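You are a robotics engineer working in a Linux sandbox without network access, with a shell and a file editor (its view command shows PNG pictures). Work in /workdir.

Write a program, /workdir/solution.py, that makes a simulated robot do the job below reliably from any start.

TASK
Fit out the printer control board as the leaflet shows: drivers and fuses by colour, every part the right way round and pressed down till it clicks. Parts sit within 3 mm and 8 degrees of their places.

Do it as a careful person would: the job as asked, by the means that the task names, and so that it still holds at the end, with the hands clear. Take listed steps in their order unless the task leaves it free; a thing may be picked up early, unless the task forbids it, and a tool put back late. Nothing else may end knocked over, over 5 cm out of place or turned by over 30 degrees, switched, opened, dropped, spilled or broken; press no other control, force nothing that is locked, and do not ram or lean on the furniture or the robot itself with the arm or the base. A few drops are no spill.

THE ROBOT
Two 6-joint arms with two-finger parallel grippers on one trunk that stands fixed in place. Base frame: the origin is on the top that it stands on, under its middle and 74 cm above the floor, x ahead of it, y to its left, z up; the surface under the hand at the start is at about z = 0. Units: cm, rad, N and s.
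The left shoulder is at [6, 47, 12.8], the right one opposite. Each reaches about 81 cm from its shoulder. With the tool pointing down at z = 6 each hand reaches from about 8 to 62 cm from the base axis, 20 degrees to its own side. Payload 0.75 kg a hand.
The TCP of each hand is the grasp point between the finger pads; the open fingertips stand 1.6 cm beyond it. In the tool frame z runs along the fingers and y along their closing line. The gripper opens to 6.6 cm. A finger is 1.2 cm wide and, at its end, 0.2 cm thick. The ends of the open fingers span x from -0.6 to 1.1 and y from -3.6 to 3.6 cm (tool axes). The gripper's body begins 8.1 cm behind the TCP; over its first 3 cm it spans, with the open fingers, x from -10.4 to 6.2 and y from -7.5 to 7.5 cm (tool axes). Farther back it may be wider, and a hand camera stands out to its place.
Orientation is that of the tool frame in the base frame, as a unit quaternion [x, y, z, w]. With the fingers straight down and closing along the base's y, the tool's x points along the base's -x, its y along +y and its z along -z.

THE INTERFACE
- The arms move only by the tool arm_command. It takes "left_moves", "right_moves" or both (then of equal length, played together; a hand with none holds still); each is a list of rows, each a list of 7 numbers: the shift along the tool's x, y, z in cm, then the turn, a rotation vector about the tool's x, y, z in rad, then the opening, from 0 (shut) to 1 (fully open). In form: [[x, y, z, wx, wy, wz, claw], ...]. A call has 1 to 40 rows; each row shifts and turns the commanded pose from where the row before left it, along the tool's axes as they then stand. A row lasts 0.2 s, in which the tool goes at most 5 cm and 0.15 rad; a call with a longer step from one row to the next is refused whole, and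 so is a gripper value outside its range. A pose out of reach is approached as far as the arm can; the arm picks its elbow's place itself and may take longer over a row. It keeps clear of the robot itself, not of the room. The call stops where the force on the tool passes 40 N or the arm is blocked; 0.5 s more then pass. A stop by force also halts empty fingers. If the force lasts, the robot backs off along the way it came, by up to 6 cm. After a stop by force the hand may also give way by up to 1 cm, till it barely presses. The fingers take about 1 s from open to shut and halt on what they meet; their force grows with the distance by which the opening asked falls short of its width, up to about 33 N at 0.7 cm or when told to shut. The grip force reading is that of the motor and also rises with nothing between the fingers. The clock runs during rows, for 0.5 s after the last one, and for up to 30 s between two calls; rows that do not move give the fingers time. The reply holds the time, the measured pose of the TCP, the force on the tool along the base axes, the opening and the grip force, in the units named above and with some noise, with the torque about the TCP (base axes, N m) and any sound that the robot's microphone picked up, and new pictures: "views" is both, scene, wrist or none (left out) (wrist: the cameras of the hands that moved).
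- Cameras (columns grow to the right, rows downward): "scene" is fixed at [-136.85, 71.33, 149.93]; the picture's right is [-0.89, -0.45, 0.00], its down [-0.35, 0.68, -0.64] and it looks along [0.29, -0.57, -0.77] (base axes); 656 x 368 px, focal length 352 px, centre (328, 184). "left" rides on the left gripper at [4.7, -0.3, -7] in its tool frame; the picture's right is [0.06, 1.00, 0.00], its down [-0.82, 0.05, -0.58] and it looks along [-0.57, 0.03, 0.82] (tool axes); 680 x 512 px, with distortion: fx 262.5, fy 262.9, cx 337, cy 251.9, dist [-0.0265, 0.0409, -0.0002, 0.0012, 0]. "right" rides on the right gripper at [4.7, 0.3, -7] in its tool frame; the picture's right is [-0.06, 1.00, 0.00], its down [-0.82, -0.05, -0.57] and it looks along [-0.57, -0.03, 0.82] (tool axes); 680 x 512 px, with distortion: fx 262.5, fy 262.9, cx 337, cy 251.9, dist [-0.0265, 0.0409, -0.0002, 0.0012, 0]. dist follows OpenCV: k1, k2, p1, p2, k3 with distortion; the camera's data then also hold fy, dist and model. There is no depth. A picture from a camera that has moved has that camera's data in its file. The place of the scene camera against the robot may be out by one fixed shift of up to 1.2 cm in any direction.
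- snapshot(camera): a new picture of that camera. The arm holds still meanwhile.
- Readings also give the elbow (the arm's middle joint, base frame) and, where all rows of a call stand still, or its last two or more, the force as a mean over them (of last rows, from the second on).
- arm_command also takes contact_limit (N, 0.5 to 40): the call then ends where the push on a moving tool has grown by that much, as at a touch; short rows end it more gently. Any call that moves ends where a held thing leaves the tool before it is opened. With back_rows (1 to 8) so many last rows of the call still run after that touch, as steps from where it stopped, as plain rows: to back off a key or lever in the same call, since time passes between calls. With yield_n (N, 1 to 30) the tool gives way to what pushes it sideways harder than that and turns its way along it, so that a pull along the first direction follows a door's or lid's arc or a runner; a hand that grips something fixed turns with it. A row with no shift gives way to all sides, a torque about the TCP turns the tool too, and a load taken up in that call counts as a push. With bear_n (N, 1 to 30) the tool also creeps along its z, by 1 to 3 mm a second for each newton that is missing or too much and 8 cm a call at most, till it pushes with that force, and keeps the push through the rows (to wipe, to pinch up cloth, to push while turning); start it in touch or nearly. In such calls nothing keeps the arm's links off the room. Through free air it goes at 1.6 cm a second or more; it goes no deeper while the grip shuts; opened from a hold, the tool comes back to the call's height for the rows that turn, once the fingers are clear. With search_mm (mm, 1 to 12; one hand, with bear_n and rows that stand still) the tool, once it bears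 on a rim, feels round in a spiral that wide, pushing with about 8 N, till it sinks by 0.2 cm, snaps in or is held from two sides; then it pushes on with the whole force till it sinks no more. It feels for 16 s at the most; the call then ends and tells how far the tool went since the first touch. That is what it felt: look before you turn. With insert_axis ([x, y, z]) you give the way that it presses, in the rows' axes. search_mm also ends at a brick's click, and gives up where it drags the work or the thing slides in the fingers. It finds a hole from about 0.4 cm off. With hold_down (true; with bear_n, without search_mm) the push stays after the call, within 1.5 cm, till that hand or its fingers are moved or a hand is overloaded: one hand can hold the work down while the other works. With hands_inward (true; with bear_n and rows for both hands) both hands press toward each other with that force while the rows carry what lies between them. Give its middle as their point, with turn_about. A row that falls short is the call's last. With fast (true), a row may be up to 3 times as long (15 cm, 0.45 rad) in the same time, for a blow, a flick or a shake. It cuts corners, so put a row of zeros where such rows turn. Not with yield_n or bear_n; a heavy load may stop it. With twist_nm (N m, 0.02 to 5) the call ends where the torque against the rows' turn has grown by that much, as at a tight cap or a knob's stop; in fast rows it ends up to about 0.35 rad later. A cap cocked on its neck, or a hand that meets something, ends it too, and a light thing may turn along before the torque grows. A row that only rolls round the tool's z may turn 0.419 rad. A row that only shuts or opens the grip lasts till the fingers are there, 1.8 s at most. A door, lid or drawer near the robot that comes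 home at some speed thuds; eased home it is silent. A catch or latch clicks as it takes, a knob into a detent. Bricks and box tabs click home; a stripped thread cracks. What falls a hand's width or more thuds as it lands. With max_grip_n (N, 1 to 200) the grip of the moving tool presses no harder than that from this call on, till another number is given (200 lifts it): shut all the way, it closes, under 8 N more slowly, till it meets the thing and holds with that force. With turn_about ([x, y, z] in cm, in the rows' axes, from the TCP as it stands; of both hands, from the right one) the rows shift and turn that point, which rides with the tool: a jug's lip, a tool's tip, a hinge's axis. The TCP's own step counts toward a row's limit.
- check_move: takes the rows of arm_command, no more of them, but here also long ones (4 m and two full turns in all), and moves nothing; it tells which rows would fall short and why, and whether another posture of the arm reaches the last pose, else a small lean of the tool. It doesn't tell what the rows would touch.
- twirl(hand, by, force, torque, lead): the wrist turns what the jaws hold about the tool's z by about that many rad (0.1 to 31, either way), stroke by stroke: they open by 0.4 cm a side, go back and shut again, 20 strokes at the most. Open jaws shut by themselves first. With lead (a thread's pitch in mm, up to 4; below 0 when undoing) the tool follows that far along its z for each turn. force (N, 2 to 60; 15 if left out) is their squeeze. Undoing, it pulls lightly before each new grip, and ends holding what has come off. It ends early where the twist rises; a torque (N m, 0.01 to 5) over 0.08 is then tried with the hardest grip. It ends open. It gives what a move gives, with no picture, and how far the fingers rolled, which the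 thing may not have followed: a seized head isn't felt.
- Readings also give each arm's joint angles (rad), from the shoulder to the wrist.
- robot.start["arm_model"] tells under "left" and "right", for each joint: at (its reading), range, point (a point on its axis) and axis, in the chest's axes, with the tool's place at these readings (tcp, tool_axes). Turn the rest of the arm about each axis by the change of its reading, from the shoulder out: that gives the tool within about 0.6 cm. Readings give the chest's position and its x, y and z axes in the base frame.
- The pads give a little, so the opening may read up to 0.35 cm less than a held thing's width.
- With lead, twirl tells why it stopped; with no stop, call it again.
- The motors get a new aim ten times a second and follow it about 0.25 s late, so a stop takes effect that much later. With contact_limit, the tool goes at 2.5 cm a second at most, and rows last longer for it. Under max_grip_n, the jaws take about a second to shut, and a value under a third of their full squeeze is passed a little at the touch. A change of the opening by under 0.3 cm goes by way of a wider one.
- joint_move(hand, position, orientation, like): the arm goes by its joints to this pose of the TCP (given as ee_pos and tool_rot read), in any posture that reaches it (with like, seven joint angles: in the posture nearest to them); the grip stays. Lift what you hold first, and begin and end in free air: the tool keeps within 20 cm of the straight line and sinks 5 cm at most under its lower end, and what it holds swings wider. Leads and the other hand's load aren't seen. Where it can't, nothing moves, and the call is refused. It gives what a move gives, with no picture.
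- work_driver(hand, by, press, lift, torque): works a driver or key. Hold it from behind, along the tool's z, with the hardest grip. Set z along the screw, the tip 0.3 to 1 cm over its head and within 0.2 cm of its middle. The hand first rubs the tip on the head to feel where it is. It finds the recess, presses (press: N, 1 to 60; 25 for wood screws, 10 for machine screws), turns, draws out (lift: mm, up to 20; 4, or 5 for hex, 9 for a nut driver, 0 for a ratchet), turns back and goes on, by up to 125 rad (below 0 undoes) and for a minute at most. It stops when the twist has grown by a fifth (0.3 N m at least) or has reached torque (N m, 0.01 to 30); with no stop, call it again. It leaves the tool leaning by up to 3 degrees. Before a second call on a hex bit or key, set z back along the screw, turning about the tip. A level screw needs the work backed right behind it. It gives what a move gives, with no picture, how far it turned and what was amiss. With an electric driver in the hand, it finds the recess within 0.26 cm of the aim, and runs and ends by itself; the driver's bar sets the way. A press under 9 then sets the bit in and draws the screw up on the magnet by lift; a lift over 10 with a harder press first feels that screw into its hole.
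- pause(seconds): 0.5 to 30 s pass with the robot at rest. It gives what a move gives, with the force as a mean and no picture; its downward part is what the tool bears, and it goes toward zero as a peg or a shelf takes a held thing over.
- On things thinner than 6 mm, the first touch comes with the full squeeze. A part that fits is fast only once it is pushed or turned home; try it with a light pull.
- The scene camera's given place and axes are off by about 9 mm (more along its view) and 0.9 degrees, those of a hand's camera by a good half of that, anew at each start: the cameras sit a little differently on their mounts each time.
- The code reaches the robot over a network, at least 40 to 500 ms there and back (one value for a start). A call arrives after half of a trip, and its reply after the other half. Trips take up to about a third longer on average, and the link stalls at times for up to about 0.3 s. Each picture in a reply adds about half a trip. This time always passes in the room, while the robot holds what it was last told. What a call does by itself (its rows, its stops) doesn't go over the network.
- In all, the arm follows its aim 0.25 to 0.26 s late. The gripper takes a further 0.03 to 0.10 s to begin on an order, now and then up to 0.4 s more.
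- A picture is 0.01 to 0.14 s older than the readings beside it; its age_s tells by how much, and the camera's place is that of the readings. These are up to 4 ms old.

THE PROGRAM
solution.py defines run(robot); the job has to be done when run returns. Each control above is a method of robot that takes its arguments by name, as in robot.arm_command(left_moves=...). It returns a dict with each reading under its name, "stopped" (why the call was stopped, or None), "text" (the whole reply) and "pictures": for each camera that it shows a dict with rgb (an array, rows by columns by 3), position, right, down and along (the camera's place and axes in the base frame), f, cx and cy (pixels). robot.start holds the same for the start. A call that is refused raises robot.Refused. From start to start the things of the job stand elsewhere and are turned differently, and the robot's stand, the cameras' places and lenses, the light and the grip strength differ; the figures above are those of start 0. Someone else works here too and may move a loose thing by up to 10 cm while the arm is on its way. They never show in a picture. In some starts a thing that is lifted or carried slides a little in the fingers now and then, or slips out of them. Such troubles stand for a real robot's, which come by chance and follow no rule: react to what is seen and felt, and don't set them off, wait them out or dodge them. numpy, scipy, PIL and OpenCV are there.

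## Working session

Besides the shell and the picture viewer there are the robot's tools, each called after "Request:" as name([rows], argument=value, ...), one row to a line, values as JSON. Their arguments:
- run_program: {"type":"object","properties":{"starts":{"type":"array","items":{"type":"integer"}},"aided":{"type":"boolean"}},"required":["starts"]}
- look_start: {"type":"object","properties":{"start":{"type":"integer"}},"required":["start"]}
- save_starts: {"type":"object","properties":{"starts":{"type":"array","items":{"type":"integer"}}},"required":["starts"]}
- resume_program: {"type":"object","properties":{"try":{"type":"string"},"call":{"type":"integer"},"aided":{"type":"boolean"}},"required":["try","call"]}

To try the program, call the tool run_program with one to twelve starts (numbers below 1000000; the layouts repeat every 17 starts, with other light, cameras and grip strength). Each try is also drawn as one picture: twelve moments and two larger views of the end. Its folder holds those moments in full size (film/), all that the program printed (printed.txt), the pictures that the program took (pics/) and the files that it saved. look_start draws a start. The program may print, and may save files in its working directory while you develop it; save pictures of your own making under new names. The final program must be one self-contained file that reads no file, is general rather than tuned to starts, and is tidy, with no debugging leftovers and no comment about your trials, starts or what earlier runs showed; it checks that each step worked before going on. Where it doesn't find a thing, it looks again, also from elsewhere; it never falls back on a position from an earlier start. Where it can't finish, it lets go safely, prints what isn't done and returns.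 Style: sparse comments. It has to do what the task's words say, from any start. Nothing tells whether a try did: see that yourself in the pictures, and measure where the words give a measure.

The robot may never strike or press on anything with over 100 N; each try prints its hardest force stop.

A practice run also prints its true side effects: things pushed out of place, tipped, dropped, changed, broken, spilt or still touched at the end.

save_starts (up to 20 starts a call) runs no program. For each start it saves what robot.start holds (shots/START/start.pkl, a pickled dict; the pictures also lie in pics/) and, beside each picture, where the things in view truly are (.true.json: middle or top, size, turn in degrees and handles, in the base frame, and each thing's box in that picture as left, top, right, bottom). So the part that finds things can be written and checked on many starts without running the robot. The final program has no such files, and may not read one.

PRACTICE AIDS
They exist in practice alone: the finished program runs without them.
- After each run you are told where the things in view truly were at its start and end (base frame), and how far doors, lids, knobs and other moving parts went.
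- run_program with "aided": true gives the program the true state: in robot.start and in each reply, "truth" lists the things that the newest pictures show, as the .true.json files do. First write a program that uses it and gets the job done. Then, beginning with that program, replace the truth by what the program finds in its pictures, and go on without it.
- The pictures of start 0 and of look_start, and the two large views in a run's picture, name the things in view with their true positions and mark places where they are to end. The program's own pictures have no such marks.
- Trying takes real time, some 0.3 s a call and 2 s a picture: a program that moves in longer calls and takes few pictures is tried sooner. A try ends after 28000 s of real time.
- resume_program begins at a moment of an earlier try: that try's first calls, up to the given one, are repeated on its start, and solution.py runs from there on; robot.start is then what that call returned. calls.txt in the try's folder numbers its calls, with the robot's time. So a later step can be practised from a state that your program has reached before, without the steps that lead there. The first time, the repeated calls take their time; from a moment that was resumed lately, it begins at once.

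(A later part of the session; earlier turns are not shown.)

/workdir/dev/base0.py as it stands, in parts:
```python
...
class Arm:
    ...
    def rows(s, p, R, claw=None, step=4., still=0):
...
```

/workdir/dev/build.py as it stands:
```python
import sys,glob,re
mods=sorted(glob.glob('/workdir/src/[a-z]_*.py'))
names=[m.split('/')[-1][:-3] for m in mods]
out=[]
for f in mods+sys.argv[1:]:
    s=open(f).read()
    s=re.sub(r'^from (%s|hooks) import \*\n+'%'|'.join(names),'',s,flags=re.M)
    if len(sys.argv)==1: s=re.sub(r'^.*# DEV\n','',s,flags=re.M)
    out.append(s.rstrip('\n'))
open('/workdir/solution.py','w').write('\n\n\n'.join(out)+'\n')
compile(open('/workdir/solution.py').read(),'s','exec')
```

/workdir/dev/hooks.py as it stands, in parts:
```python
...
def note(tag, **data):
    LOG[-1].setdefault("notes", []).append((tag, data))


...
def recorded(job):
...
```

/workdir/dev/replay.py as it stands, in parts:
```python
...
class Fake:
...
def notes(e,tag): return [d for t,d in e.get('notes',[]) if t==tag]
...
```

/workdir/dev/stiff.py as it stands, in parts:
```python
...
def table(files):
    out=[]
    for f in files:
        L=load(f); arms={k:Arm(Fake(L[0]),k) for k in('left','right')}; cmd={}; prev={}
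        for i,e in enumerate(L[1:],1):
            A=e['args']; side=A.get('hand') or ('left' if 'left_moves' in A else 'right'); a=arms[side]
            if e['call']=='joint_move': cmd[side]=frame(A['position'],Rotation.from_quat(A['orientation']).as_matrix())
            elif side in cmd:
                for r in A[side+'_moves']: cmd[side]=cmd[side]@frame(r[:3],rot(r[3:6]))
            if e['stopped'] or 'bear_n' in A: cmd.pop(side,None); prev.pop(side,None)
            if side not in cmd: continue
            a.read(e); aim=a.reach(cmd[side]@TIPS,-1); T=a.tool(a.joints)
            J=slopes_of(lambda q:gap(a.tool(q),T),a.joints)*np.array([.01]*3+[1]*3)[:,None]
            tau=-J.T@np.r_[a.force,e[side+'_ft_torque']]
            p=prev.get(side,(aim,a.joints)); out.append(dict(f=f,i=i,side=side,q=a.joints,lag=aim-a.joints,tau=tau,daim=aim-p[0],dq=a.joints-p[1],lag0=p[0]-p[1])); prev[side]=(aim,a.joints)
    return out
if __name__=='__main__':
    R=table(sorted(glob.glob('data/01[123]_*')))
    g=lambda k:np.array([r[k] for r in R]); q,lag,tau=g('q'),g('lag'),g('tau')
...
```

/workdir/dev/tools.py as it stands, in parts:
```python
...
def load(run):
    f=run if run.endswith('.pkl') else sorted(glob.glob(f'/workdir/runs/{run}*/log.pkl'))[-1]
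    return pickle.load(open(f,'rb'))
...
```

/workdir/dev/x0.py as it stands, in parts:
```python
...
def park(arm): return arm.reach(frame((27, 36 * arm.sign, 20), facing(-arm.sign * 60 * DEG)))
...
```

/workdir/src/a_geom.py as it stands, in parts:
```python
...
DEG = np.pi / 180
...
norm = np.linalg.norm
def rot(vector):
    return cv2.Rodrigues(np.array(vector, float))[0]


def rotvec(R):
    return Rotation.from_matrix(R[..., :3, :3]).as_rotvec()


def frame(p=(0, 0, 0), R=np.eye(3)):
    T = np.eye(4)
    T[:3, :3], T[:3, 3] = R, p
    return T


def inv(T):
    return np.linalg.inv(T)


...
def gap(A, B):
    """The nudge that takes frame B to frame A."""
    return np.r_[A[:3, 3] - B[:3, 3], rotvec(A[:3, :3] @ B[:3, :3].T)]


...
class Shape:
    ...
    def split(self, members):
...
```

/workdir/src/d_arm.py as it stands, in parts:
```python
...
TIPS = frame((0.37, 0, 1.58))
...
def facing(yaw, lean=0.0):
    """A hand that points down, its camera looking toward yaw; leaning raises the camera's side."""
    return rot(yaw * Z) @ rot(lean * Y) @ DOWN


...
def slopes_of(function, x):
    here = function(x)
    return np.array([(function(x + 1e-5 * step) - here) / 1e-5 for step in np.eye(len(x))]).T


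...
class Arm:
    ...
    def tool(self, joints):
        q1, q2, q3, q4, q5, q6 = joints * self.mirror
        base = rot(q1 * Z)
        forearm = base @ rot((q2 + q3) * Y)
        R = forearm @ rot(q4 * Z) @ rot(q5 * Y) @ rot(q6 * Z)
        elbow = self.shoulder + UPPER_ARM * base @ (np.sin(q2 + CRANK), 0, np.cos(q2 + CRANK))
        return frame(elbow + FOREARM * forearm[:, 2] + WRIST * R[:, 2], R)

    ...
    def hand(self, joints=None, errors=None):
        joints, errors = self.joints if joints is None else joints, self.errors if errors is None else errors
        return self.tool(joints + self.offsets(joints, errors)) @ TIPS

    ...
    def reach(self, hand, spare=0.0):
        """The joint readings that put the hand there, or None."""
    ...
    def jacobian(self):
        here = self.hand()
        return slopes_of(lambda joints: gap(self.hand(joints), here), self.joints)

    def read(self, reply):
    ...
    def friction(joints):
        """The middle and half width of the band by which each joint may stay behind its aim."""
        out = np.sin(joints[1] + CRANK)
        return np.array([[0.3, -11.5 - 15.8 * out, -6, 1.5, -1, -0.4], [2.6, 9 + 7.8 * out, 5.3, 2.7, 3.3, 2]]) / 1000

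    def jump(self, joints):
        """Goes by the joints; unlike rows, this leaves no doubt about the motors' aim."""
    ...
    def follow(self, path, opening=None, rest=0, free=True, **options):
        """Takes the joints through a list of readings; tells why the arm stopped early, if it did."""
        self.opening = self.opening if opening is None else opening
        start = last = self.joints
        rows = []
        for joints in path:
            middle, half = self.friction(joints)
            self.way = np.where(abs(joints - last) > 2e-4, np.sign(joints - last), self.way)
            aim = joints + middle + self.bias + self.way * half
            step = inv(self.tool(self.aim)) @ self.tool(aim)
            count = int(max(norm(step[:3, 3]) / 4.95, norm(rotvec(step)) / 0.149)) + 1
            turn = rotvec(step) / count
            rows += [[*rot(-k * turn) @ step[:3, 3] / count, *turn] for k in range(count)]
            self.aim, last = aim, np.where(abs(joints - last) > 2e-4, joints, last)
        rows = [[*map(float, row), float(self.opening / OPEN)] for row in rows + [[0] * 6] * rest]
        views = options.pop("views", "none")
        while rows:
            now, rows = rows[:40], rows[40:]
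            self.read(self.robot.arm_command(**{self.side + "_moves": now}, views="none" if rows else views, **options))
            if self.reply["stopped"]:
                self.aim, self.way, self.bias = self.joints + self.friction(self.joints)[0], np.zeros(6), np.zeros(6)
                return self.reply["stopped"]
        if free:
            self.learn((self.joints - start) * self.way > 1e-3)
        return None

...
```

View /workdir/tmp/a.png

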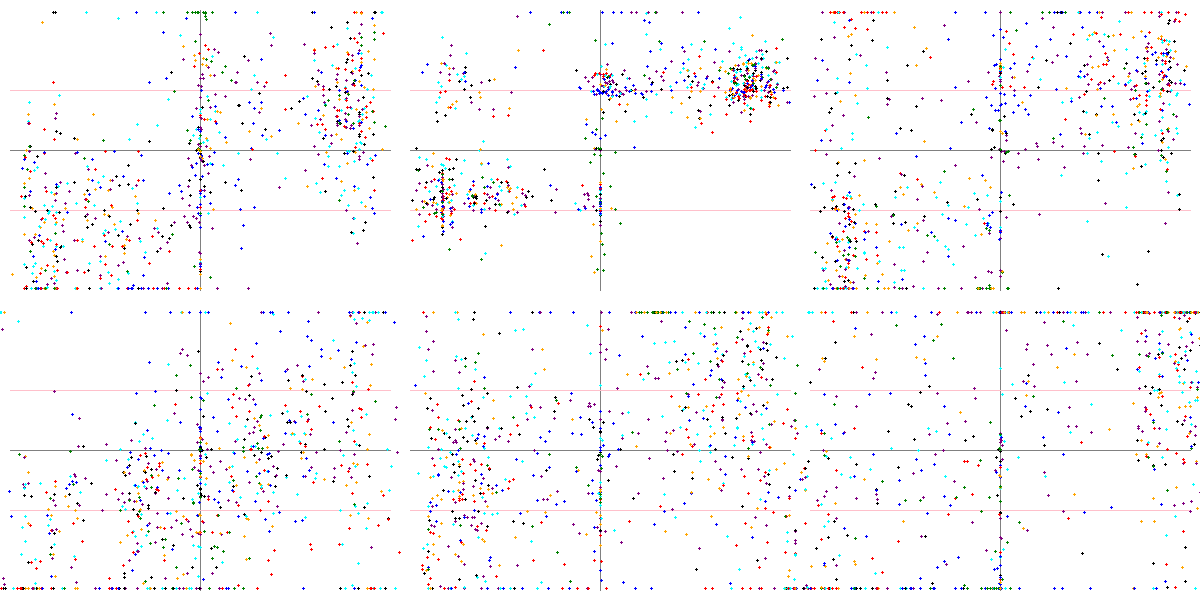

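```bash
cd /workdir; cat > tmp/a.py <<'E'
from stiff import *
R=table(sorted(glob.glob('data/01[123]_*'))); Ls={f:load(f) for f in {r['f'] for r in R}}
S=[]
for a,b in zip(R,R[1:]):
    e=Ls[b['f']][b['i']]
    if a['f']==b['f'] and a['side']==b['side'] and b['i']==a['i']+1 and e['call']=='arm_command' and len(e['args'][b['side']+'_moves'])<=4:
        p=Ls[b['f']][a['i']]; s=b['side']; arm=Arm(Fake(Ls[b['f']][0]),s); T=arm.tool(b['q'])
        J=slopes_of(lambda q:gap(arm.tool(q),T),b['q'])*np.array([.01]*3+[1]*3)[:,None]
        S.append(dict(b,J=J,dl=b['lag']-a['lag'],dt=b['tau']-a['tau'],dF=np.subtract(e[s+'_force'],p[s+'_force']),dM=np.subtract(e[s+'_ft_torque'],p[s+'_ft_torque']),settle=bool(notes(e,'settle'))))
g=lambda k:np.array([r[k] for r in S]); dl,dt,J,dF,dM=g('dl'),g('dt'),g('J'),g('dF'),g('dM'); print(len(S))
for j in range(6): k=dl[:,j]@dt[:,j]/(dl[:,j]@dl[:,j]); print(j+1,'kp %.0f'%k,'std',dt[:,j].std().round(3),'res',(dt[:,j]-k*dl[:,j]).std().round(3))
for name,M in (('full',lambda J:np.linalg.inv(J.T)[:3]),('pinv',lambda J:np.linalg.pinv(J[:3].T))):
    A=np.vstack([-M(j)*d for j,d in zip(J,dl)]); c=np.linalg.lstsq(A,dF.ravel(),rcond=None)[0]; print(name,c,dF.std(),(dF.ravel()-A@c).std())
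A=np.vstack([-np.linalg.inv(j.T)[3:]*d for j,d in zip(J,dl)]); c=np.linalg.lstsq(A,dM.ravel(),rcond=None)[0]; print('M',c,dM.std(),(dM.ravel()-A@c).std())
np.set_printoptions(precision=1)
for r in [r for r in S if r['settle']][:26]: print(r['f'][5:-4],r['i'],r['daim']*1000,r['dq']*1000)
E
./py tmp/a.py
```

```text
223
1 kp 58 std 0.419 res 0.392
2 kp 165 std 2.457 res 1.737
3 kp 255 std 2.702 res 2.192
4 kp 21 std 0.257 res 0.237
5 kp 64 std 1.532 res 1.496
6 kp 1 std 0.055 res 0.054
full [  59.115  139.222  131.249  -13.383 -132.692    7.601] 5.698008695490025 4.388386486483827
pinv [8.511e+01 2.168e+02 3.733e+02 6.770e+01 2.515e+02 1.897e+11] 5.698008695490025 4.116614994721507
M [35.995 -5.054  6.196  3.392  5.938 -1.423] 0.19425187150704537 0.180986778991545
012_start0 27 [  9.3  43.   37.1  -4.2 -74.4   6.8] [  3.7  43.3  21.6  -2.9 -70.3   8.9]
012_start0 28 [ 0.  -0.   6.2 -0.5  0.  -6.7] [ 0.7  1.9  2.9 -0.4  1.  -5.2]
012_start0 29 [-0.   0.   2.1 -1.4 -0.   7.2] [-0.7  0.3  5.3  0.5 -2.8 -1.5]
012_start0 30 [ 0.  -0.   0.  -0.5 -3.1  3.3] [ 0.4 -0.3  1.4 -0.5 -1.4  0.4]
012_start0 31 [ 0.   0.   0.  -0.8 -4.2  3.7] [ 1.3  0.2  0.5 -4.6 -0.5  5.8]
012_start0 35 [  38.5  -84.8  118.8 -111.  -124.7   56. ] [  41.2  -55.4  121.6 -107.  -127.    50.2]
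012_start0 36 [ 0.  -1.5  1.8 -5.6  0.   5.5] [-0.5 -3.   6.7 -6.4 -6.   6.9]
012_start0 37 [ 0.8 -1.6  0.8 -0.  -0.   0. ] [ 0.3 -0.6  0.3 -0.8 -0.2  0.2]
012_start0 38 [ 0.8 -1.1  0.7  0.   0.   0. ] [ 0.1 -0.5  0.3  0.   0.4  0. ]
012_start0 39 [ 0.7 -0.4 -0.  -0.   0.   0. ] [-0.2 -0.7  1.3 -0.  -0.4  1.9]
012_start0 50 [ 16.   36.9  15.7 -16.1 -62.1   2. ] [  9.6  37.4  16.7  -9.3 -58.9   5.5]
012_start0 54 [ 12.7   3.3  14.4 -41.4  -7.9  21.7] [  9.8   3.8  15.  -39.5  -9.3  19.4]
012_start0 55 [ 3.1 -0.   0.  -6.3 10.5  1.6] [  6.    3.3   2.3 -12.8   5.7   6.9]
012_start0 56 [  8.3  -0.    0.  -25.3   0.   16.2] [  7.2   0.3   0.2 -20.3   3.6  11.8]
012_start0 57 [  0.    0.   -0.   -2.3 -11.7   5.1] [-0.1  0.6 -0.4 -0.9 -5.6  4.1]
012_start0 58 [ 0.  -0.   0.  -1.2  0.   2.5] [ 0.1 -0.2  0.9 -0.1 -3.2  0.2]
012_start0 69 [ -8.4  53.4  36.2  24.3 -63.6 -27.6] [ -6.1  30.7  38.5  19.3 -64.2 -18.5]
012_start0 70 [-2.5  0.  -0.  -0.  -4.  -8.5] [ -2.8   0.3   0.6   0.3  -0.9 -12.9]
012_start0 71 [ 0.   0.   0.   0.  -4.2  7. ] [ -0.7  -0.5   4.6   0.2 -10.4   2. ]
012_start0 72 [  0.    0.  -19.8   2.   21.8   0. ] [ -0.8   0.3 -10.2   7.   20.4   3.7]
012_start0 73 [ 0.   2.2 -3.4 -9.2  0.  -9. ] [-0.5  0.5 -1.2 -6.9  1.1 -1.8]
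012_start0 77 [  2.4  18.9 -20.1 -17.3  13.1   1.7] [  4.1  17.   -2.4 -15.1   6.5   3.1]
012_start0 78 [ 0.   0.  -4.1 -0.9  0.   0.5] [  0.1   7.1 -12.3   0.1  10.3   0.1]
012_start0 79 [ 0.  -0.  -4.8 -1.3  3.   0.5] [ 0.2  0.4 -0.8 -0.3  0.   0.1]
012_start0 80 [-0.   0.  -4.6 -1.4  3.7  0.7] [  0.4   2.1 -12.3   0.9   3.9  -1.2]
012_start0 81 [ 0.   2.5  0.  -3.3  7.5  2.2] [-0.4  0.6 -1.  -7.6  0.4  0.3]
```

```bash
cd /workdir; cat > tmp/a.py <<'E'
from stiff import *
np.set_printoptions(precision=1)
for f in ('data/009_start1.pkl','data/010_start2.pkl'):
    L=load(f); print(f,len(L),[k for k in L[1] if not k.startswith(('left','right','chest'))])
f='data/012_start0.pkl'; L=load(f)
for r in table([f]):
    if 68<=r['i']<=82:
        e=L[r['i']]; s=r['side']; print(r['i'],e['time_s'],len(e['args'].get(s+'_moves',[])),r['lag']*1000,np.array(e[s+'_force']),e[s+'_ft_torque'],e[s+'_ee_pos'],np.delete(e[s+'_joint angles'],2).tolist())
E
./py tmp/a.py; sed -n '/^def job/,$p;/^def run/,$p' runs/010_start2/solution.py | tail -30 | cut -c1-220
```

```text
data/009_start1.pkl 244 ['stopped', 'text', 'time_s', 'pictures', 'tag', 'side', 'cp', 'cR', 'claw', 'kw']
data/010_start2.pkl 243 ['tag', 'side', 'qc', 'q', 'qr', 'p', 'f', 't', 'd', 'k']
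68 158.5 8 [ -1.3 -27.3   2.2   0.1  -3.1   1.4] [ 3.5 -8.1 -3. ] [-0.2, -0.18, -0.01] [26.12, 11.6, 8.06] [1.054, 0.253, 1.74, 0.0, 1.143, -0.567]
69 160.0 4 [-3.6 -4.5 -0.1  5.1 -2.6 -7.7] [ 1.3 -2.2  4.8] [0.3, 0.1, -0.02] [25.95, 11.71, 5.78] [1.049, 0.284, 1.778, 0.019, 1.079, -0.586]
70 161.0 2 [-3.3 -4.8 -0.7  4.8 -5.6 -3.3] [ 0.8 -2.6  5.2] [0.25, 0.19, 0.0] [26.04, 11.76, 5.75] [1.045, 0.284, 1.78, 0.019, 1.079, -0.599]
71 162.0 2 [-2.6 -4.3 -5.3  4.6  0.7  1.7] [ 1.7 -3.9  4.2] [0.3, 0.15, -0.06] [26.09, 11.73, 5.65] [1.045, 0.284, 1.784, 0.019, 1.068, -0.597]
72 163.0 2 [ -1.8  -4.6 -15.   -0.4   2.1  -1.9] [-6.1 10.4 -2.2] [-0.28, -0.14, 0.07] [25.98, 11.73, 5.91] [1.044, 0.284, 1.775, 0.026, 1.089, -0.593]
73 164.0 2 [ -1.3  -2.9 -17.2  -2.7   1.   -9.1] [-4.9  9.9  0.2] [-0.23, 0.02, 0.11] [26.11, 11.79, 5.92] [1.044, 0.284, 1.773, 0.019, 1.089, -0.595]
74 165.0 1 [ -1.5  -2.9 -16.7  -2.4   1.4   0.1] [-6.1  9.   0.1] [-0.17, -0.16, 0.0] [26.12, 11.77, 5.93] [1.044, 0.284, 1.772, 0.019, 1.089, -0.604]
75 166.4 4 [ -1.5 -27.3 -16.1   1.6   1.9   0.5] [ 1.4 -2.7 -4.8] [0.05, -0.1, 0.0] [26.21, 11.75, 8.45] [1.044, 0.25, 1.733, 0.014, 1.162, -0.609]
76 169.2 10 [ 1.6 -1.1 -6.4  1.4 -0.5  0.2] [ 2.1 -3.5  5.3] [0.27, 0.16, -0.04] [28.58, -0.82, 8.58] [1.119, 0.67, 1.037, 0.028, 1.442, -0.417]
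77 170.3 2 [ -0.1   0.9 -24.1  -0.7   6.1  -1.1] [-8.9 18.6 -1.1] [-0.34, 0.0, 0.03] [28.59, -0.64, 7.75] [1.124, 0.688, 1.035, 0.012, 1.449, -0.414]
78 171.3 2 [ -0.2  -6.3 -15.9  -1.8  -4.3  -0.7] [-7.7 14.1 -0.2] [0.1, 0.05, -0.03] [28.61, -0.7, 7.74] [1.124, 0.695, 1.023, 0.012, 1.459, -0.414]
79 172.3 2 [ -0.4  -6.7 -19.9  -2.8  -1.3  -0.3] [-9.1 17.9 -2.8] [-0.12, -0.07, -0.01] [28.61, -0.71, 7.74] [1.124, 0.695, 1.021, 0.012, 1.459, -0.414]
80 173.3 2 [ -0.7  -8.7 -12.2  -5.2  -1.5   1.6] [-9.9 18.7 -3.1] [-0.34, -0.05, 0.0] [28.67, -0.92, 7.99] [1.124, 0.696, 1.009, 0.012, 1.463, -0.414]
81 174.3 2 [ -0.4  -6.8 -11.3  -0.8   5.6   3.6] [ 1.8 -3.   4.1] [0.22, 0.27, 0.03] [28.83, -0.86, 7.99] [1.124, 0.698, 1.009, 0.005, 1.463, -0.414]
82 176.4 7 [ -5.5   9.7   8.2   8.2 -14.1  -3.1] [ 3.4 -8.3 18.8] [0.51, 0.12, -0.03] [28.74, -0.76, 7.75] [1.122, 0.682, 1.044, 0.012, 1.429, -0.414]
def run(robot):
    L,R = Arm(robot,'left'),Arm(robot,'right')
    band=np.array([4.5,15,10,3,6,6])*1e-3
    for A,s in((R,-1),(L,1)):
        r=robot.joint_move(hand=A.side,position=[30,s*34,22],orientation=[0,1,0,0],like=robot.start[A.side+'_joint angles'])
        A.take(r); A.cp=np.array([30,s*34,22.]); A.cR=ori(0,0)
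    print(r['text'])
    for A,s in((R,-1),(L,1)):
        rng=np.random.default_rng(s+1)
        for k in range(14):
            p=np.array([rng.uniform(20,34),s*rng.uniform(-5,22),13]); Rr=ori(-s*rng.uniform(0,120),rng.uniform(-30,15))
            if A.go(p,Rr) is None: continue
            q=ik(A.side,p,Rr)
            d=rng.choice([-1,1],6)
            path(A,[q-d*band*3]*2,'pre')
            path(A,[q-d*band*a for a in(2,1,.5,0)],'plus',d=d,k=0)
            for i in(1,2,3): path(A,[q+d*.002*i],'plus',d=d,k=i)
            q=q+d*.006-d*band*2.6
            path(A,[q+d*band*a for a in(.6,.3,0)],'minus',d=-d,k=0)
            for i in(1,2,3): path(A,[q-d*.002*i],'minus',d=-d,k=i)
        A.go([30,s*34,22],ori(0,0))
    dump()
```

```bash
cd /workdir; cat > tmp/a.py <<'E'
from stiff import *
np.set_printoptions(precision=1)
L=load('data/010_start2.pkl')+load('data/010_start7.pkl')
D=[]
for a,b in zip(L,L[1:]):
    if b.get('k'):
        dq=(np.array(b['q'])-a['q'])*1000*b['d']; D.append(dq)
        if len(D)<19: print(b['tag'],b['k'],dq,(np.array(b['qc'])-b['q'])*1000*b['d'],b['f'])
D=np.array(D); print(D.mean(0),D.std(0)); np.set_printoptions(precision=2); print(np.corrcoef(D.T))
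for j in range(6): print(np.histogram(D[:,j],np.arange(-2.5,11))[0])
E
./py tmp/a.py; grep -A12 "^def path" runs/010_start2/solution.py | cut -c1-200
```

```text
plus 1 [ 2.5  1.7  3.5  0.4 -1.1  1. ] [ 2.9 -5.6 -6.8  1.9  8.  -3.4] [0.7 0.  3. ]
plus 2 [-0.3  1.6  0.1  1.2  5.3  1. ] [ 5.2 -5.2 -4.9  2.7  4.7 -2.4] [ 0.  -2.1  2.1]
plus 3 [ 3.9  0.3  4.2  2.5  1.1 -1.9] [ 3.3 -3.5 -7.1  2.3  5.6  1.5] [ 0.8 -0.1  3.1]
minus 1 [ 3.8  2.7 -0.4  3.2  1.7 -0.6] [ 1.2 34.1 15.2  4.5  2.   4.9] [ 0.8  2.9 -5.4]
minus 2 [ 0.8  0.7  4.7  0.2 -0.4  2.7] [ 2.5 35.4 12.5  6.3  4.4  4.3] [ 0.9  4.1 -6.2]
minus 3 [ 0.8  2.9  4.2 -0.2 -0.3  9.4] [ 3.7 34.6 10.3  8.5  6.7 -3.2] [ 1.8  7.5 -4. ]
plus 1 [-0.   2.6 -1.1  1.6 -1.   5.9] [ 2.8 38.   6.   2.5 -0.7 -0.3] [ 2.9  4.8 -6.1]
plus 2 [ 2.8  6.3 -0.5  0.1  2.1 -2.5] [ 2.  33.7  8.5  4.4 -0.8  4.2] [ 2.9  5.1 -7.5]
plus 3 [ 0.3 -0.8  2.2  4.1  5.   5.2] [ 3.7 36.4  8.3  2.3 -3.8  1. ] [ 1.2  1.7 -6.8]
minus 1 [1.5 3.2 2.2 4.  3.1 2.4] [ 4.7 -2.7 -5.6  0.1 -2.1  0.6] [-0.2 -0.8  3.7]
minus 2 [2.7 1.5 1.1 0.2 2.7 0.4] [ 4.1 -2.2 -4.7  1.9 -2.8  2.2] [0.5 1.8 4.6]
minus 3 [ 5.9  4.7 -0.6 -0.1 -3.7 -0.3] [ 0.2 -4.9 -2.   4.   2.9  4.5] [-2.7 -4.4  1.5]
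plus 1 [-0.  -1.3  9.   8.9 -3.   0.2] [ 1.9 38.5 10.2 -2.5  9.7 -1.5] [ 1.3  4.1 -5.3]
plus 2 [ 0.9  6.2 -2.4  0.7 12.3 -0.5] [ 3.1 34.3 14.6 -1.2 -0.6  1. ] [ 6.7 12.1 -2.6]
plus 3 [2.1 2.  0.2 0.6 1.7 0.8] [ 3.  34.4 16.5  0.3 -0.4  2.2] [ 5.9 12.1 -2.6]
minus 1 [ 3.5  0.9  4.  -1.   1.   5. ] [ 2.  -4.8 -2.6  4.7  2.6 -1.2] [0.8 0.7 3.1]
minus 2 [0.9 6.6 1.9 4.9 6.9 1.5] [ 3.1 -9.4 -2.5  1.8 -2.3 -0.7] [-3.6 -7.6 -0.1]
minus 3 [ 3.2 -0.4  7.5 -0.8 -1.   3.1] [ 1.9 -7.  -8.   4.7  0.7 -1.8] [3.3 4.4 5.2]
[2.1 2.4 2.3 1.9 1.9 2.1] [1.9 2.3 2.8 3.  3.1 3.4]
[[ 1.    0.09 -0.02  0.1   0.04  0.07]
 [ 0.09  1.    0.26  0.09  0.18  0.04]
 [-0.02  0.26  1.    0.05  0.07 -0.07]
 [ 0.1   0.09  0.05  1.    0.16  0.03]
 [ 0.04  0.18  0.07  0.16  1.    0.02]
 [ 0.07  0.04 -0.07  0.03  0.02  1.  ]]
[ 1  9 62 65 56 56 38 17 15  3  1  1  0]
[ 1  9 64 62 59 36 33 25 17  6  7  2  2]
[ 7 34 49 57 55 24 36 26 10 11  3  6  1]
[ 9 44 80 44 38 29 18 16 12 10  6  6  5]
[18 35 52 60 39 35 19 16  9 12  9  3  2]
[18 27 42 60 42 41 20 16 12  6  8  6  4]
def path(A,qs,tag,**x):
    rows=[]
    for q in qs: rows+=A.rows(*fk(A.side,q))
    r=A.robot.arm_command(**{A.side+'_moves':rows}); A.take(r)
    if r['stopped']: print(r['stopped'])
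    LOG.append(dict(tag=tag,side=A.side,qc=qs[-1],q=ik(A.side,A.p,A.R),qr=A.q,p=A.p,f=A.f,t=r['time_s'],**x))
def run(robot):
    L,R = Arm(robot,'left'),Arm(robot,'right')
    band=np.array([4.5,15,10,3,6,6])*1e-3
    for A,s in((R,-1),(L,1)):
        r=robot.joint_move(hand=A.side,position=[30,s*34,22],orientation=[0,1,0,0],like=robot.start[A.side+'_joint angles'])
        A.take(r); A.cp=np.array([30,s*34,22.]); A.cR=ori(0,0)
    print(r['text'])
```

```bash
cd /workdir; cat > dev/x5.py <<'E'
def job(robot):
    import os; n=int(os.getcwd().split('start')[-1]); rng=np.random.default_rng(n)
    arms=[Arm(robot,s) for s in('left','right')]
    for a in arms: a.jump(park(a))
    a=arms[n%2]; W=np.array([0,0,0,1,1,1.]); B=np.array([0,22,6,0,0,0.])
    styles={'one':[30+B,30+B,0*B],'three':[30+B,30+B,20+0*B,10+0*B,0*B],'small':[16+B,16+B,0*B],'slow':[24+B,24+B]+[k+0*B for k in(12,9,6,3,0)],
      'dith':[(k+B*.4*np.sign(k)) for k in(24,-20,16,-12,9,-6,3,0)],'dith2':[(k+B*.4*np.sign(k)) for k in np.repeat((14,-11,8,-6,4,-2,0),2)],
      'wrist':[22*W,22*W,0*W],'wrist1':[30*W,0*W],'wdith':[k*W for k in(24,-18,12,-8,4,0)]}
    for p in range(2):
        q=None
        while q is None: q=a.reach(frame((rng.uniform(20,32),a.sign*rng.uniform(-4,14),7),facing(-a.sign*rng.uniform(0,2.5),rng.uniform(-.4,.1))),.1)
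        a.jump(q); q=a.aim
        for name,st in styles.items():
            for k in range(7):
                d=np.array([1,1,1,1,-1,1]); t=q+rng.uniform(-.003,.003,6)*(W if name[0]=='w' else 1); rows=[]
                for o in st:
                    aim=t-d*o/1000; s=inv(a.tool(a.aim))@a.tool(aim); rows.append([*map(float,s[:3,3]),*map(float,rotvec(s)),1.]); a.aim=aim
                a.read(robot.arm_command(**{a.side+'_moves':rows+[[0]*6+[1.]]})); note('lag',name=name,p=p,lag=a.aim-a.joints,J=a.jacobian())
            a.read(robot.pause(seconds=1)); note('later',name=name,p=p,lag=a.aim-a.joints)
run=recorded(job)
E
./py dev/build.py dev/hooks.py dev/x0.py dev/x5.py
```

```text
(no output)
```

Request:
run_program(starts=[0,1,2], aided=true)

```text
start 0: the program ran to its end; ended at 60 s after 36 calls; force stops 0; side effects: none; picture: runs/017_start0/film.png
truly, at the start (base frame, cm): purple motor driver middle [31.4, 22.4, 0.6], turned 54.0 degrees; red motor driver middle [42.1, -1.6, 0.6], turned -96.0 degrees; yellow motor driver middle [42.4, 23.0, 0.6], turned 6.0 degrees; pink motor driver middle [30.6, 6.0, 0.6], turned -95.0 degrees; blue fuse middle [27.0, -15.3, 1.7], turned -154.0 degrees; narrow terminal plug middle [40.2, -37.9, 1.2], turned -37.0 degrees; radio module middle [32.3, -34.1, 0.8], turned -179.0 degrees; memory card middle [26.6, 16.8, 2.2], turned -96.0 degrees; memory stick middle [26.0, 11.4, 2.9], turned -96.0 degrees; heat sink middle [42.0, 3.3, 0.8], turned 69.0 degrees; heat sink middle [32.6, -29.9, 0.8], turned 82.0 degrees; heat sink middle [43.7, -32.3, 0.8], turned 65.0 degrees; driver holder middle [31.9, 13.6, 0.9], turned -96.0 degrees; fuse holder middle [19.2, -26.3, 0.7], turned -97.0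 degrees; retaining cap middle [38.2, 25.5, 0.8], turned -90.0 degrees; drive yoke middle [24.7, 24.8, 1.2], turned -90.0 degrees
truly, at the end (base frame, cm): purple motor driver middle [31.4, 22.4, 0.6], turned 54.0 degrees; red motor driver middle [42.1, -1.6, 0.6], turned -96.0 degrees; yellow motor driver middle [42.4, 23.0, 0.6], turned 6.0 degrees; pink motor driver middle [30.6, 6.0, 0.6], turned -95.0 degrees; brown fuse middle [11.3, -23.5, 0.5], turned -7.0 degrees; red fuse middle [12.4, -20.6, 0.9], turned -24.0 degrees; blue fuse middle [27.0, -15.3, 1.7], turned -154.0 degrees; narrow terminal plug middle [40.2, -37.9, 1.2], turned -37.0 degrees; relay middle [13.2, -11.4, 1.5], turned -131.0 degrees; radio module middle [32.3, -34.1, 0.8], turned -179.0 degrees; memory card middle [26.6, 16.8, 2.2], turned -96.0 degrees; memory stick middle [26.0, 11.4, 2.9], turned -96.0 degrees; heat sink middle [42.0, 3.3, 0.8], turned 69.0 degrees; heat sink middle [32.6, -29.9, 0.8], turned 82.0 degrees; heat sink middle [43.7, -32.3, 0.8], turned 65.0 degrees; driver holder middle [31.9, 13.6, 0.9], turned -96.0 degrees
Traceback (most recent call last):
  File "solution.py", line 1023, in run
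    job(Recorder(robot))
    ~~~^^^^^^^^^^^^^^^^^
  File "solution.py", line 1095, in job
    a.read(robot.arm_command(**{a.side+'_moves':rows+[[0]*6+[1.]]})); note('lag',name=name,p=p,lag=a.aim-a.joints,J=a.jacobian())
           ~~~~~~~~~~~~~~~~~^^^^^^^^^^^^^^^^^^^^^^^^^^^^^^^^^^^^^^^
  File "solution.py", line 1013, in call
    reply = getattr(self.robot, name)(**args)
Refused: row 2 steps farther than a row can; nothing moved

calls 36 pics 3 real 52 cpu 0

start 1: the program ran to its end; ended at 281 s after 148 calls; force stops 0; side effects: none; picture: runs/017_start1/film.png
truly, at the start (base frame, cm): purple motor driver middle [30.5, 22.0, 1.2], turned -93.0 degrees; red motor driver middle [39.2, 16.2, 0.8], turned 68.0 degrees; yellow motor driver middle [38.0, 24.1, 1.2], turned 48.0 degrees; red fuse middle [22.4, -36.9, 0.3], turned -45.0 degrees; wide terminal plug middle [41.8, -19.2, 1.2], turned -138.0 degrees; narrow terminal plug middle [32.9, -31.0, 0.7], turned -144.0 degrees; relay middle [33.3, -10.2, 0.8], turned 42.0 degrees; radio module middle [29.5, -34.3, 0.8], turned -141.0 degrees; memory stick middle [25.0, 17.1, 2.9], turned -93.0 degrees; heat sink middle [39.1, 4.2, 0.8], turned -123.0 degrees; driver holder middle [30.8, 19.6, 0.9], turned -93.0 degrees; retaining cap middle [33.2, 30.5, 0.8], turned -90.0 degrees; leaflet middle [55.6, 3.4, 13.3], turned -92.0 degrees; idler gear middle [26.4, 32.5, 0.8], turned -90.0 degrees; spur gear middle [33.7, 37.5, 0.6], turned -90.0 degrees; fuse holder middle [26.8, -22.9, 0.7], turned -83.0 degrees
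truly, at the end (base frame, cm): purple motor driver middle [30.5, 22.0, 1.2], turned -93.0 degrees; red motor driver middle [39.2, 16.2, 0.8], turned 68.0 degrees; yellow motor driver middle [38.0, 24.1, 1.2], turned 48.0 degrees; wide terminal plug middle [41.8, -19.2, 1.2], turned -138.0 degrees; narrow terminal plug middle [32.9, -31.0, 0.7], turned -144.0 degrees; relay middle [33.3, -10.2, 0.8], turned 42.0 degrees; heat sink middle [39.1, 4.2, 0.8], turned -123.0 degrees; fuse holder middle [26.8, -22.9, 0.7], turned -83.0 degrees; idler gear middle [26.4, 32.5, 0.8], turned -90.0 degrees; small gear middle [25.7, 39.5, 0.8], turned -90.0 degrees; spur gear middle [33.7, 37.5, 0.6], turned -90.0 degrees; retaining cap middle [33.2, 30.5, 0.8], turned -90.0 degrees; large gear middle [19.2, 38.0, 0.8], turned -90.0 degrees; spacer middle [38.4, 46.3, 1.2], turned -90.0 degrees; driver holder middle [30.8, 19.6, 0.9], turned -93.0 degrees; spacer middle [38.4, 51.5, 1.2], turned -90.0 degrees
calls 149 pics 3 real 225 cpu 1

start 2: the program ran to its end; ended at 59 s after 36 calls; force stops 0; side effects: none; picture: runs/017_start2/film.png
truly, at the start (base frame, cm): purple motor driver middle [24.4, 25.9, 0.6], turned 135.0 degrees; red motor driver middle [38.0, 2.2, 0.6], turned 167.0 degrees; yellow motor driver middle [38.5, 17.6, 0.6], turned 25.0 degrees; pink motor driver middle [26.3, 13.6, 1.2], turned -90.0 degrees; brown fuse middle [25.2, -17.1, 0.9], turned -69.0 degrees; blue fuse middle [25.3, -0.7, 1.7], turned 62.0 degrees; wide terminal plug middle [39.3, -2.1, 1.2], turned -51.0 degrees; relay middle [36.3, -7.2, 1.5], turned 19.0 degrees; radio module middle [26.0, -35.9, 0.8], turned 77.0 degrees; heat sink middle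 [41.1, 11.2, 0.8], turned 42.0 degrees; heat sink middle [30.7, -32.3, 0.8], turned -65.0 degrees; heat sink middle [33.8, 3.7, 0.8], turned -112.0 degrees; driver holder middle [26.7, 16.0, 0.9], turned -90.0 degrees; leaflet middle [53.9, -13.8, 13.3], turned -88.0 degrees; fuse holder middle [29.2, -22.3, 0.7], turned -91.0 degrees; retaining cap middle [33.2, 30.5, 0.8], turned -90.0 degrees
truly, at the end (base frame, cm): purple motor driver middle [24.4, 25.9, 0.6], turned 135.0 degrees; red motor driver middle [38.0, 2.2, 0.6], turned 167.0 degrees; yellow motor driver middle [38.5, 17.6, 0.6], turned 25.0 degrees; pink motor driver middle [26.3, 13.6, 1.2], turned -90.0 degrees; brown fuse middle [25.2, -17.1, 0.9], turned -69.0 degrees; red fuse middle [3.4, -16.3, 0.3], turned 6.0 degrees; blue fuse middle [25.3, -0.7, 1.7], turned 62.0 degrees; wide terminal plug middle [39.3, -2.1, 1.2], turned -51.0 degrees; relay middle [36.3, -7.2, 1.5], turned 19.0 degrees; radio module middle [26.0, -35.9, 0.8], turned 77.0 degrees; heat sink middle [41.1, 11.2, 0.8], turned 42.0 degrees; heat sink middle [30.7, -32.3, 0.8], turned -65.0 degrees; heat sink middle [33.8, 3.7, 0.8], turned -112.0 degrees; driver holder middle [26.7, 16.0, 0.9], turned -90.0 degrees; fuse holder middle [29.2, -22.3, 0.7], turned -91.0 degrees; retaining cap middle [33.2, 30.5, 0.8], turned -90.0 degrees
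Traceback (most recent call last):
  File "solution.py", line 1023, in run
    job(Recorder(robot))
    ~~~^^^^^^^^^^^^^^^^^
  File "solution.py", line 1095, in job
    a.read(robot.arm_command(**{a.side+'_moves':rows+[[0]*6+[1.]]})); note('lag',name=name,p=p,lag=a.aim-a.joints,J=a.jacobian())
           ~~~~~~~~~~~~~~~~~^^^^^^^^^^^^^^^^^^^^^^^^^^^^^^^^^^^^^^^
  File "solution.py", line 1013, in call
    reply = getattr(self.robot, name)(**args)
Refused: row 2 steps farther than a row can; nothing moved

calls 36 pics 3 real 48 cpu 0
```

```bash
cd /workdir; cat > tmp/a.py <<'E'
from replay import *
np.set_printoptions(precision=1)
D={};La={}
for f in sorted(glob.glob('runs/017_*/log.pkl')):
    for e in load(f):
        for d in notes(e,'lag'): D.setdefault(d['name'],{}).setdefault((f,d['p']),[]).append(d); last=d
        for d in notes(e,'later'): La.setdefault(d['name'],[]).append(d['lag']-last['lag'])
for n,G in D.items():
    l=np.array([[d['lag'] for d in g] for g in G.values()])*1000; t=np.array([[d['J']@d['lag'] for d in g] for g in G.values()])[...,:3]*10
    print('%7s'%n,'sd',np.sqrt(l.var(1,ddof=1).mean(0)),'tip',np.sqrt(t.var(1,ddof=1).mean(0)).round(2).tolist(),'mean',l.mean((0,1)),'between',l.mean(1).std(0),'creep',abs(np.array(La[n])).mean(0)*1000)
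for n in('one','wrist'):
    print(np.array([d['lag'] for d in list(D[n].values())[0]]).T*1000)
E
./py tmp/a.py
```

```text
    one sd [3.4 5.6 8.1 2.4 4.9 4.7] tip [1.43, 1.59, 1.22] mean [ 0.8 -5.3 -0.1  2.9 -3.8  2.6] between [0.7 3.9 6.  1.8 2.7 1.9] creep [0.3 0.3 1.1 0.7 0.5 0.6]
  three sd [2.3 2.3 4.3 2.6 3.9 3.6] tip [0.73, 0.85, 0.74] mean [ 0.9 -3.3 -3.   2.6 -2.5  1.7] between [0.4 0.8 2.8 1.5 1.5 2. ] creep [0.3 1.  1.7 2.1 1.  0.2]
  small sd [3.3 3.4 5.2 3.1 4.8 4.4] tip [1.27, 0.88, 1.14] mean [ 0.8 -4.9 -1.2  2.3 -3.2  2. ] between [0.9 1.7 5.8 1.7 4.7 2.2] creep [0.1 0.4 1.2 0.4 1.  0.2]
   slow sd [2.2 2.9 3.2 2.1 3.6 3.6] tip [0.77, 0.58, 1.02] mean [ 1.4 -4.  -3.7  3.4 -1.   0.3] between [1.3 1.4 1.4 1.6 1.7 2.9] creep [0.1 0.4 0.9 0.2 0.9 0.4]
   dith sd [2.8 3.  6.  1.4 4.1 3.9] tip [1.29, 1.48, 1.25] mean [  0.6 -13.5  -9.9   0.4   1.9   2.1] between [0.  0.7 1.7 0.3 1.1 0.8] creep [0.3 0.3 0.6 0.4 1.2 0.2]
  dith2 sd [2.  3.2 4.6 1.8 3.9 3.2] tip [1.05, 0.82, 1.26] mean [  1.  -16.8  -8.2  -1.6   1.2   2.8] between [0.3 2.8 2.1 0.6 0.7 0.3] creep [0.1 0.1 0.4 0.  0.1 0. ]
  wrist sd [0.6 0.5 3.1 1.9 4.6 3.5] tip [0.71, 0.81, 0.7] mean [  1.  -12.6 -10.3   2.6  -2.5   3.7] between [0.4 3.6 0.3 1.  1.  0.9] creep [0.2 0.2 0.2 0.7 2.9 0.3]
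 wrist1 sd [1.1 0.4 1.4 2.9 3.6 3.4] tip [0.64, 0.62, 0.35] mean [  0.2 -12.4  -8.7   2.1  -1.1   2.9] between [0.6 2.6 0.4 1.6 1.4 0.3] creep [0.4 0.2 0.5 1.4 0.1 0.5]
  wdith sd [0.6 0.3 0.5 1.9 1.9 3. ] tip [0.4, 0.32, 0.19] mean [ -1.2 -12.1  -8.6  -0.6   1.7   0.8] between [0.5 2.  0.  0.5 0.1 0.8] creep [0.3 0.1 0.4 0.2 0.1 0.2]
[[ -1.    2.2  -2.3  -3.6   0.9   2.8   0.1]
 [ -3.4  -6.8   3.    3.1   3.    1.6   5. ]
 [ -5.2   0.5 -17.8 -12.6 -17.1  -6.8 -11.4]
 [  0.8   2.5   3.5   4.9   0.1   3.    1.5]
 [ -1.5  -3.5   8.1  -0.5   3.4  -4.2  -4.2]
 [  0.8   5.1  -7.8  -2.4   1.5   4.5  -0.3]]
[[  0.6   0.7   1.3   2.1   1.7   1.9   1.5]
 [ -8.4  -8.6  -8.8  -8.2  -9.3  -9.9  -9.5]
 [-14.9 -13.8 -12.3 -11.7  -6.4  -5.5  -5.5]
 [  2.8   6.3   3.    4.7   4.5   1.8   2.5]
 [ -2.6   0.5  -2.8  -2.6  -6.4 -10.7   0.1]
 [  3.5   2.1   5.7   6.    1.4   7.9   5.8]]
```

```bash
cd /workdir; for r in 014_start5 015_start5 016_start12 017_start1; do cp runs/$r/log.pkl data/$r.pkl; done; cat > tmp/a.py <<'E'
from stiff import *
np.set_printoptions(precision=1)
L0=load('data/013_start5.pkl')
def seq(L,i0,i1,side='right'):
    a=Arm(Fake(L0[0]),side); a.read(L[i0]); cmd=a.tool(a.joints); F0=a.force; M0=np.array(L[i0][side+'_ft_torque'])
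    for e in L[i0+1:i1]:
        for r in e['args'][side+'_moves']: cmd=cmd@frame(r[:3],rot(r[3:6]))
        a.read(e); aim=a.reach(cmd@TIPS,-1); J=a.jacobian()[:3]*.01
        print((aim-a.joints)*1000,(-J.T@a.force).round(1),a.force)
    print()
seq(L0,44,53); seq(load('data/013_start2.pkl'),33,46); seq(load('data/015_start5.pkl'),0,10); seq(load('data/016_start12.pkl'),0,7)
E
./py tmp/a.py
```

```text
[  0.9 -31.9  -1.8  -3.1   7.3   0.5] [ 0.6 -6.5 -2.7  0.3  0.9 -0. ] [  2.9   3.1 -15.9]
[  0.6 -35.9  -4.8  -1.   13.4  -3.3] [ 0.3 -7.6 -3.1  0.1  1.2 -0. ] [  2.6   4.5 -18.8]
[ -3.9 -40.1  -6.9   2.6  17.5  -3.9] [ -0.  -11.2  -7.1  -0.   -0.1   0. ] [ -0.6  -1.2 -25.4]
[  1.2 -43.3  -9.5  -3.2  21.3  -3.8] [  0.1 -12.4  -6.8   0.    0.7  -0. ] [  1.1   2.  -29.1]
[  1.2 -47.  -12.4  -2.9  26.2  -4.1] [  0.1 -12.6  -5.9   0.1   1.4  -0. ] [  2.4   4.8 -30.2]
[  0.9 -51.4 -14.1  -2.4  28.1  -4.5] [  0.1 -13.5  -6.3   0.    1.6  -0. ] [  2.6   5.6 -32.7]
[  0.7 -55.1 -15.9  -1.9  30.4  -4.9] [  0.5 -14.   -5.8   0.2   2.1  -0. ] [  4.5   7.5 -34.4]
[  0.2 -58.5 -12.5  -2.4  24.4  -5.1] [  0.2 -14.5  -6.    0.1   2.3  -0. ] [  4.    8.1 -35.7]

[  4.  -28.  -11.7  -1.8  10.7  -7.6] [ 0.9 -2.3 -3.4  0.1 -1.8  0. ] [-1.6 -8.4 -2.9]
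[  4.6 -30.8 -15.3  -7.7  14.2  -5.8] [ 0.3 -1.2  0.2  0.1  0.8 -0. ] [ 1.9  2.9 -3.1]
[  4.1 -33.1 -19.2  -6.5  18.   -7.3] [ 0.6 -2.9 -1.6  0.1  0.1 -0. ] [ 1.  -0.5 -5.9]
[  3.5 -36.6 -22.2  -6.2  19.3  -8.6] [ 0.3 -3.1 -0.6  0.   1.1 -0. ] [ 2.3  3.7 -7.2]
[  3.4 -39.  -25.9  -5.6  21.4  -9.7] [ 0.1 -5.7 -3.4 -0.3 -0.1  0. ] [ -0.5  -1.5 -11.2]
[  3.1 -41.9 -30.   -6.2  23.2  -8.8] [ 1.  -7.6 -5.3 -0.1 -0.8  0. ] [ -0.1  -5.5 -14.3]
[  2.9 -45.  -32.8  -5.6  22.6  -9.8] [ 0.4 -8.8 -6.7 -0.4 -1.3  0. ] [ -2.5  -7.9 -16.3]
[  3.2 -47.5 -37.   -6.9  23.5 -10.4] [  1.  -10.4  -7.8  -0.3  -1.4   0. ] [ -1.6  -9.1 -19.3]
[  3.  -50.8 -40.   -6.9  24.7 -10.8] [  0.8 -10.6  -8.1  -0.4  -1.6   0. ] [ -2.5  -9.9 -19.5]
[  3.2 -54.3 -43.6  -7.8  25.5 -11.5] [  0.5 -11.2  -8.6  -0.5  -1.7   0. ] [ -3.3 -10.4 -20.7]
[  3.3 -56.8 -47.4  -8.1  27.5 -10.9] [  1.1 -13.1 -10.4  -0.4  -2.2   0. ] [ -3.4 -13.7 -23.9]
[  3.4 -59.4 -51.2  -9.8  27.6 -12.6] [  1.  -14.2 -11.1  -0.5  -2.3   0. ] [ -3.8 -14.3 -26.2]

[-0.  -0.2  0.3 -0.  -0.5  0. ] [-0.4 -1.3 -4.  -0.2 -2.4  0. ] [-5.1 -9.8 -0.4]
[  9.8 -18.   12.9   3.   -7.1   2.6] [ 1.   0.8  3.2  0.4  2.  -0. ] [ 5.8  7.8 -0.5]
[ 17.4 -18.7  13.8   8.4  -2.2   4.9] [ 1.2  2.1  6.4  0.5  3.8 -0.1] [ 9.4 15.2  0.5]
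[ 26.4 -20.8  17.4   7.6  -2.   10.1] [ 1.8  1.8  7.3  0.8  4.6 -0.1] [12.1 18.  -1. ]
[ 34.3 -22.3  19.7   8.9   0.6  10.5] [ 2.5  2.   8.2  1.1  5.1 -0.1] [14.7 19.6 -1.1]
[ 38.9 -25.1  24.8  16.9   5.5   8.1] [ 2.7  0.6  7.2  1.2  5.  -0.1] [14.9 19.  -4.2]
[ 46.9 -24.7  24.   17.7   4.2   6.5] [ 3.1  1.1  8.8  1.4  6.  -0.1] [17.5 22.7 -4.1]
[ 53.8 -26.2  25.5  22.3  12.6   5.7] [ 3.8 -1.9  4.8  1.7  4.4 -0.1] [16.  15.4 -9.4]
[ 61.9 -28.9  30.2  23.1   9.9   8.2] [ 4.4 -0.4  7.6  2.   5.7 -0.1] [19.8 20.8 -7.5]

[ 0.  -0.2 -0.  -0.   0.2 -1. ] [-0.4  3.8  3.6 -0.4  0.9  0. ] [0.8 4.1 7.8]
[  5.2  18.1 -13.4   2.   -1.2  -5. ] [-0.7  4.  -1.3 -0.3 -2.6 -0. ] [ -6.6 -10.8  12.3]
[  9.9  19.  -15.7   7.8 -11.4  -6.9] [ 0.4  4.5 -2.6  0.2 -3.7 -0.1] [ -6.5 -16.6  14.7]
[ 14.2  17.6 -14.    7.5 -30.9  -1.8] [ 0.2  6.2 -3.6  0.2 -5.2 -0.1] [ -9.8 -22.8  20.4]
[ 17.   15.6 -13.8   8.8 -36.5  -5.1] [-0.2  6.2 -3.8  0.  -5.4 -0.1] [-10.8 -23.1  20.6]
[ 20.2  18.6 -19.4  10.  -35.7 -14.7] [ 0.7  6.3 -3.9  0.4 -5.6 -0.1] [ -9.3 -24.6  20.9]
```

```bash
cd /workdir; cat > dev/x4.py <<'E'
def bare(robot,side):
    class S: start=dict(robot.start,pictures={side:dict(position=[0,0,0],right=[1,0,0],down=[0,1,0],along=[0,0,1])})
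    a=Arm(S,side); a.robot=robot; a.aim=a.joints+a.friction(a.joints)[0]+a.friction(a.joints)[1]*(0,1,1,0,0,0); a.opening=0; return a
K=np.array([70,330,300,75,75,20.])
def job(robot):
    side='left' if robot.start['left_width']<5 else 'right'; arm=bare(robot,side); w=arm.width; h0=arm.hand()
    name={.41:'blue fuse',1.91:'relay',1.48:'radio module',1.44:'pink motor driver',.38:'blue fuse'}; name=name[min(name,key=lambda k:abs(k-w))]
    print(name,h0[:3,3],h0[:3,0],h0[:3,1])
    def drag(F,amp,n,d):
        d=np.array(d,float); p=h0[:3,3]+d*((arm.hand()[:3,3]-h0[:3,3])@d)
        q=arm.reach(frame(p,h0[:3,:3])); tau=arm.jacobian()[:3].T@(F*d)*.01; m,h=arm.friction(q); way=np.sign(np.linalg.solve(arm.jacobian(),np.r_[d,0,0,0]))
        base=m+tau/K+way*h*.7; rows=[]
        for a in [0]+[amp,-amp]*n+[0]:
            aim=arm.reach(frame(p,rot(a*DEG*Z)@h0[:3,:3]))+base; s=inv(arm.tool(arm.aim))@arm.tool(aim); arm.aim=aim
            c=int(max(norm(s[:3,3])/4.9,norm(rotvec(s))/.149))+1; t=rotvec(s)/c
            rows+=[[*map(float,rot(-k*t)@s[:3,3]/c),*map(float,t),0.] for k in range(c)]
        arm.read(robot.arm_command(**{side+'_moves':rows},views='wrist'))
        t=[(t['centre'],t['yaw'],t['tilt'],t['foot_top_z']) for t in arm.reply.get('truth',[]) if t['name']==name]
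        print(F,amp,len(rows),(gap(arm.hand(),h0)*[10,10,10,57,57,57]).round(0),arm.force.round(0),arm.width,*t,arm.reply['stopped'] or '')
        if arm.reply['stopped']: arm.aim=arm.joints+m
    if name=='relay':
        for F,amp in ((6,8),(6,16),(12,8),(12,16),(12,16),(16,16)): drag(F,amp,4,(-1,0,0))
    if name=='blue fuse' and w>.395:
        for F,amp in ((6,8),(6,16),(12,8),(12,16),(12,16),(16,16)): drag(F,amp,4,(.17,-.985,0))
    elif name=='blue fuse':
        for F,amp in ((6,8),(6,16),(12,8),(12,16),(12,16),(16,16)): drag(F,amp,4,(-.7,-.7,0))
    if name=='pink motor driver':
        for F,amp in ((6,8),(6,16),(12,8),(12,16)): drag(F,amp,4,(0,1,0))
run=recorded(job)
E
./py dev/build.py dev/hooks.py dev/x4.py
```

```text
(no output)
```

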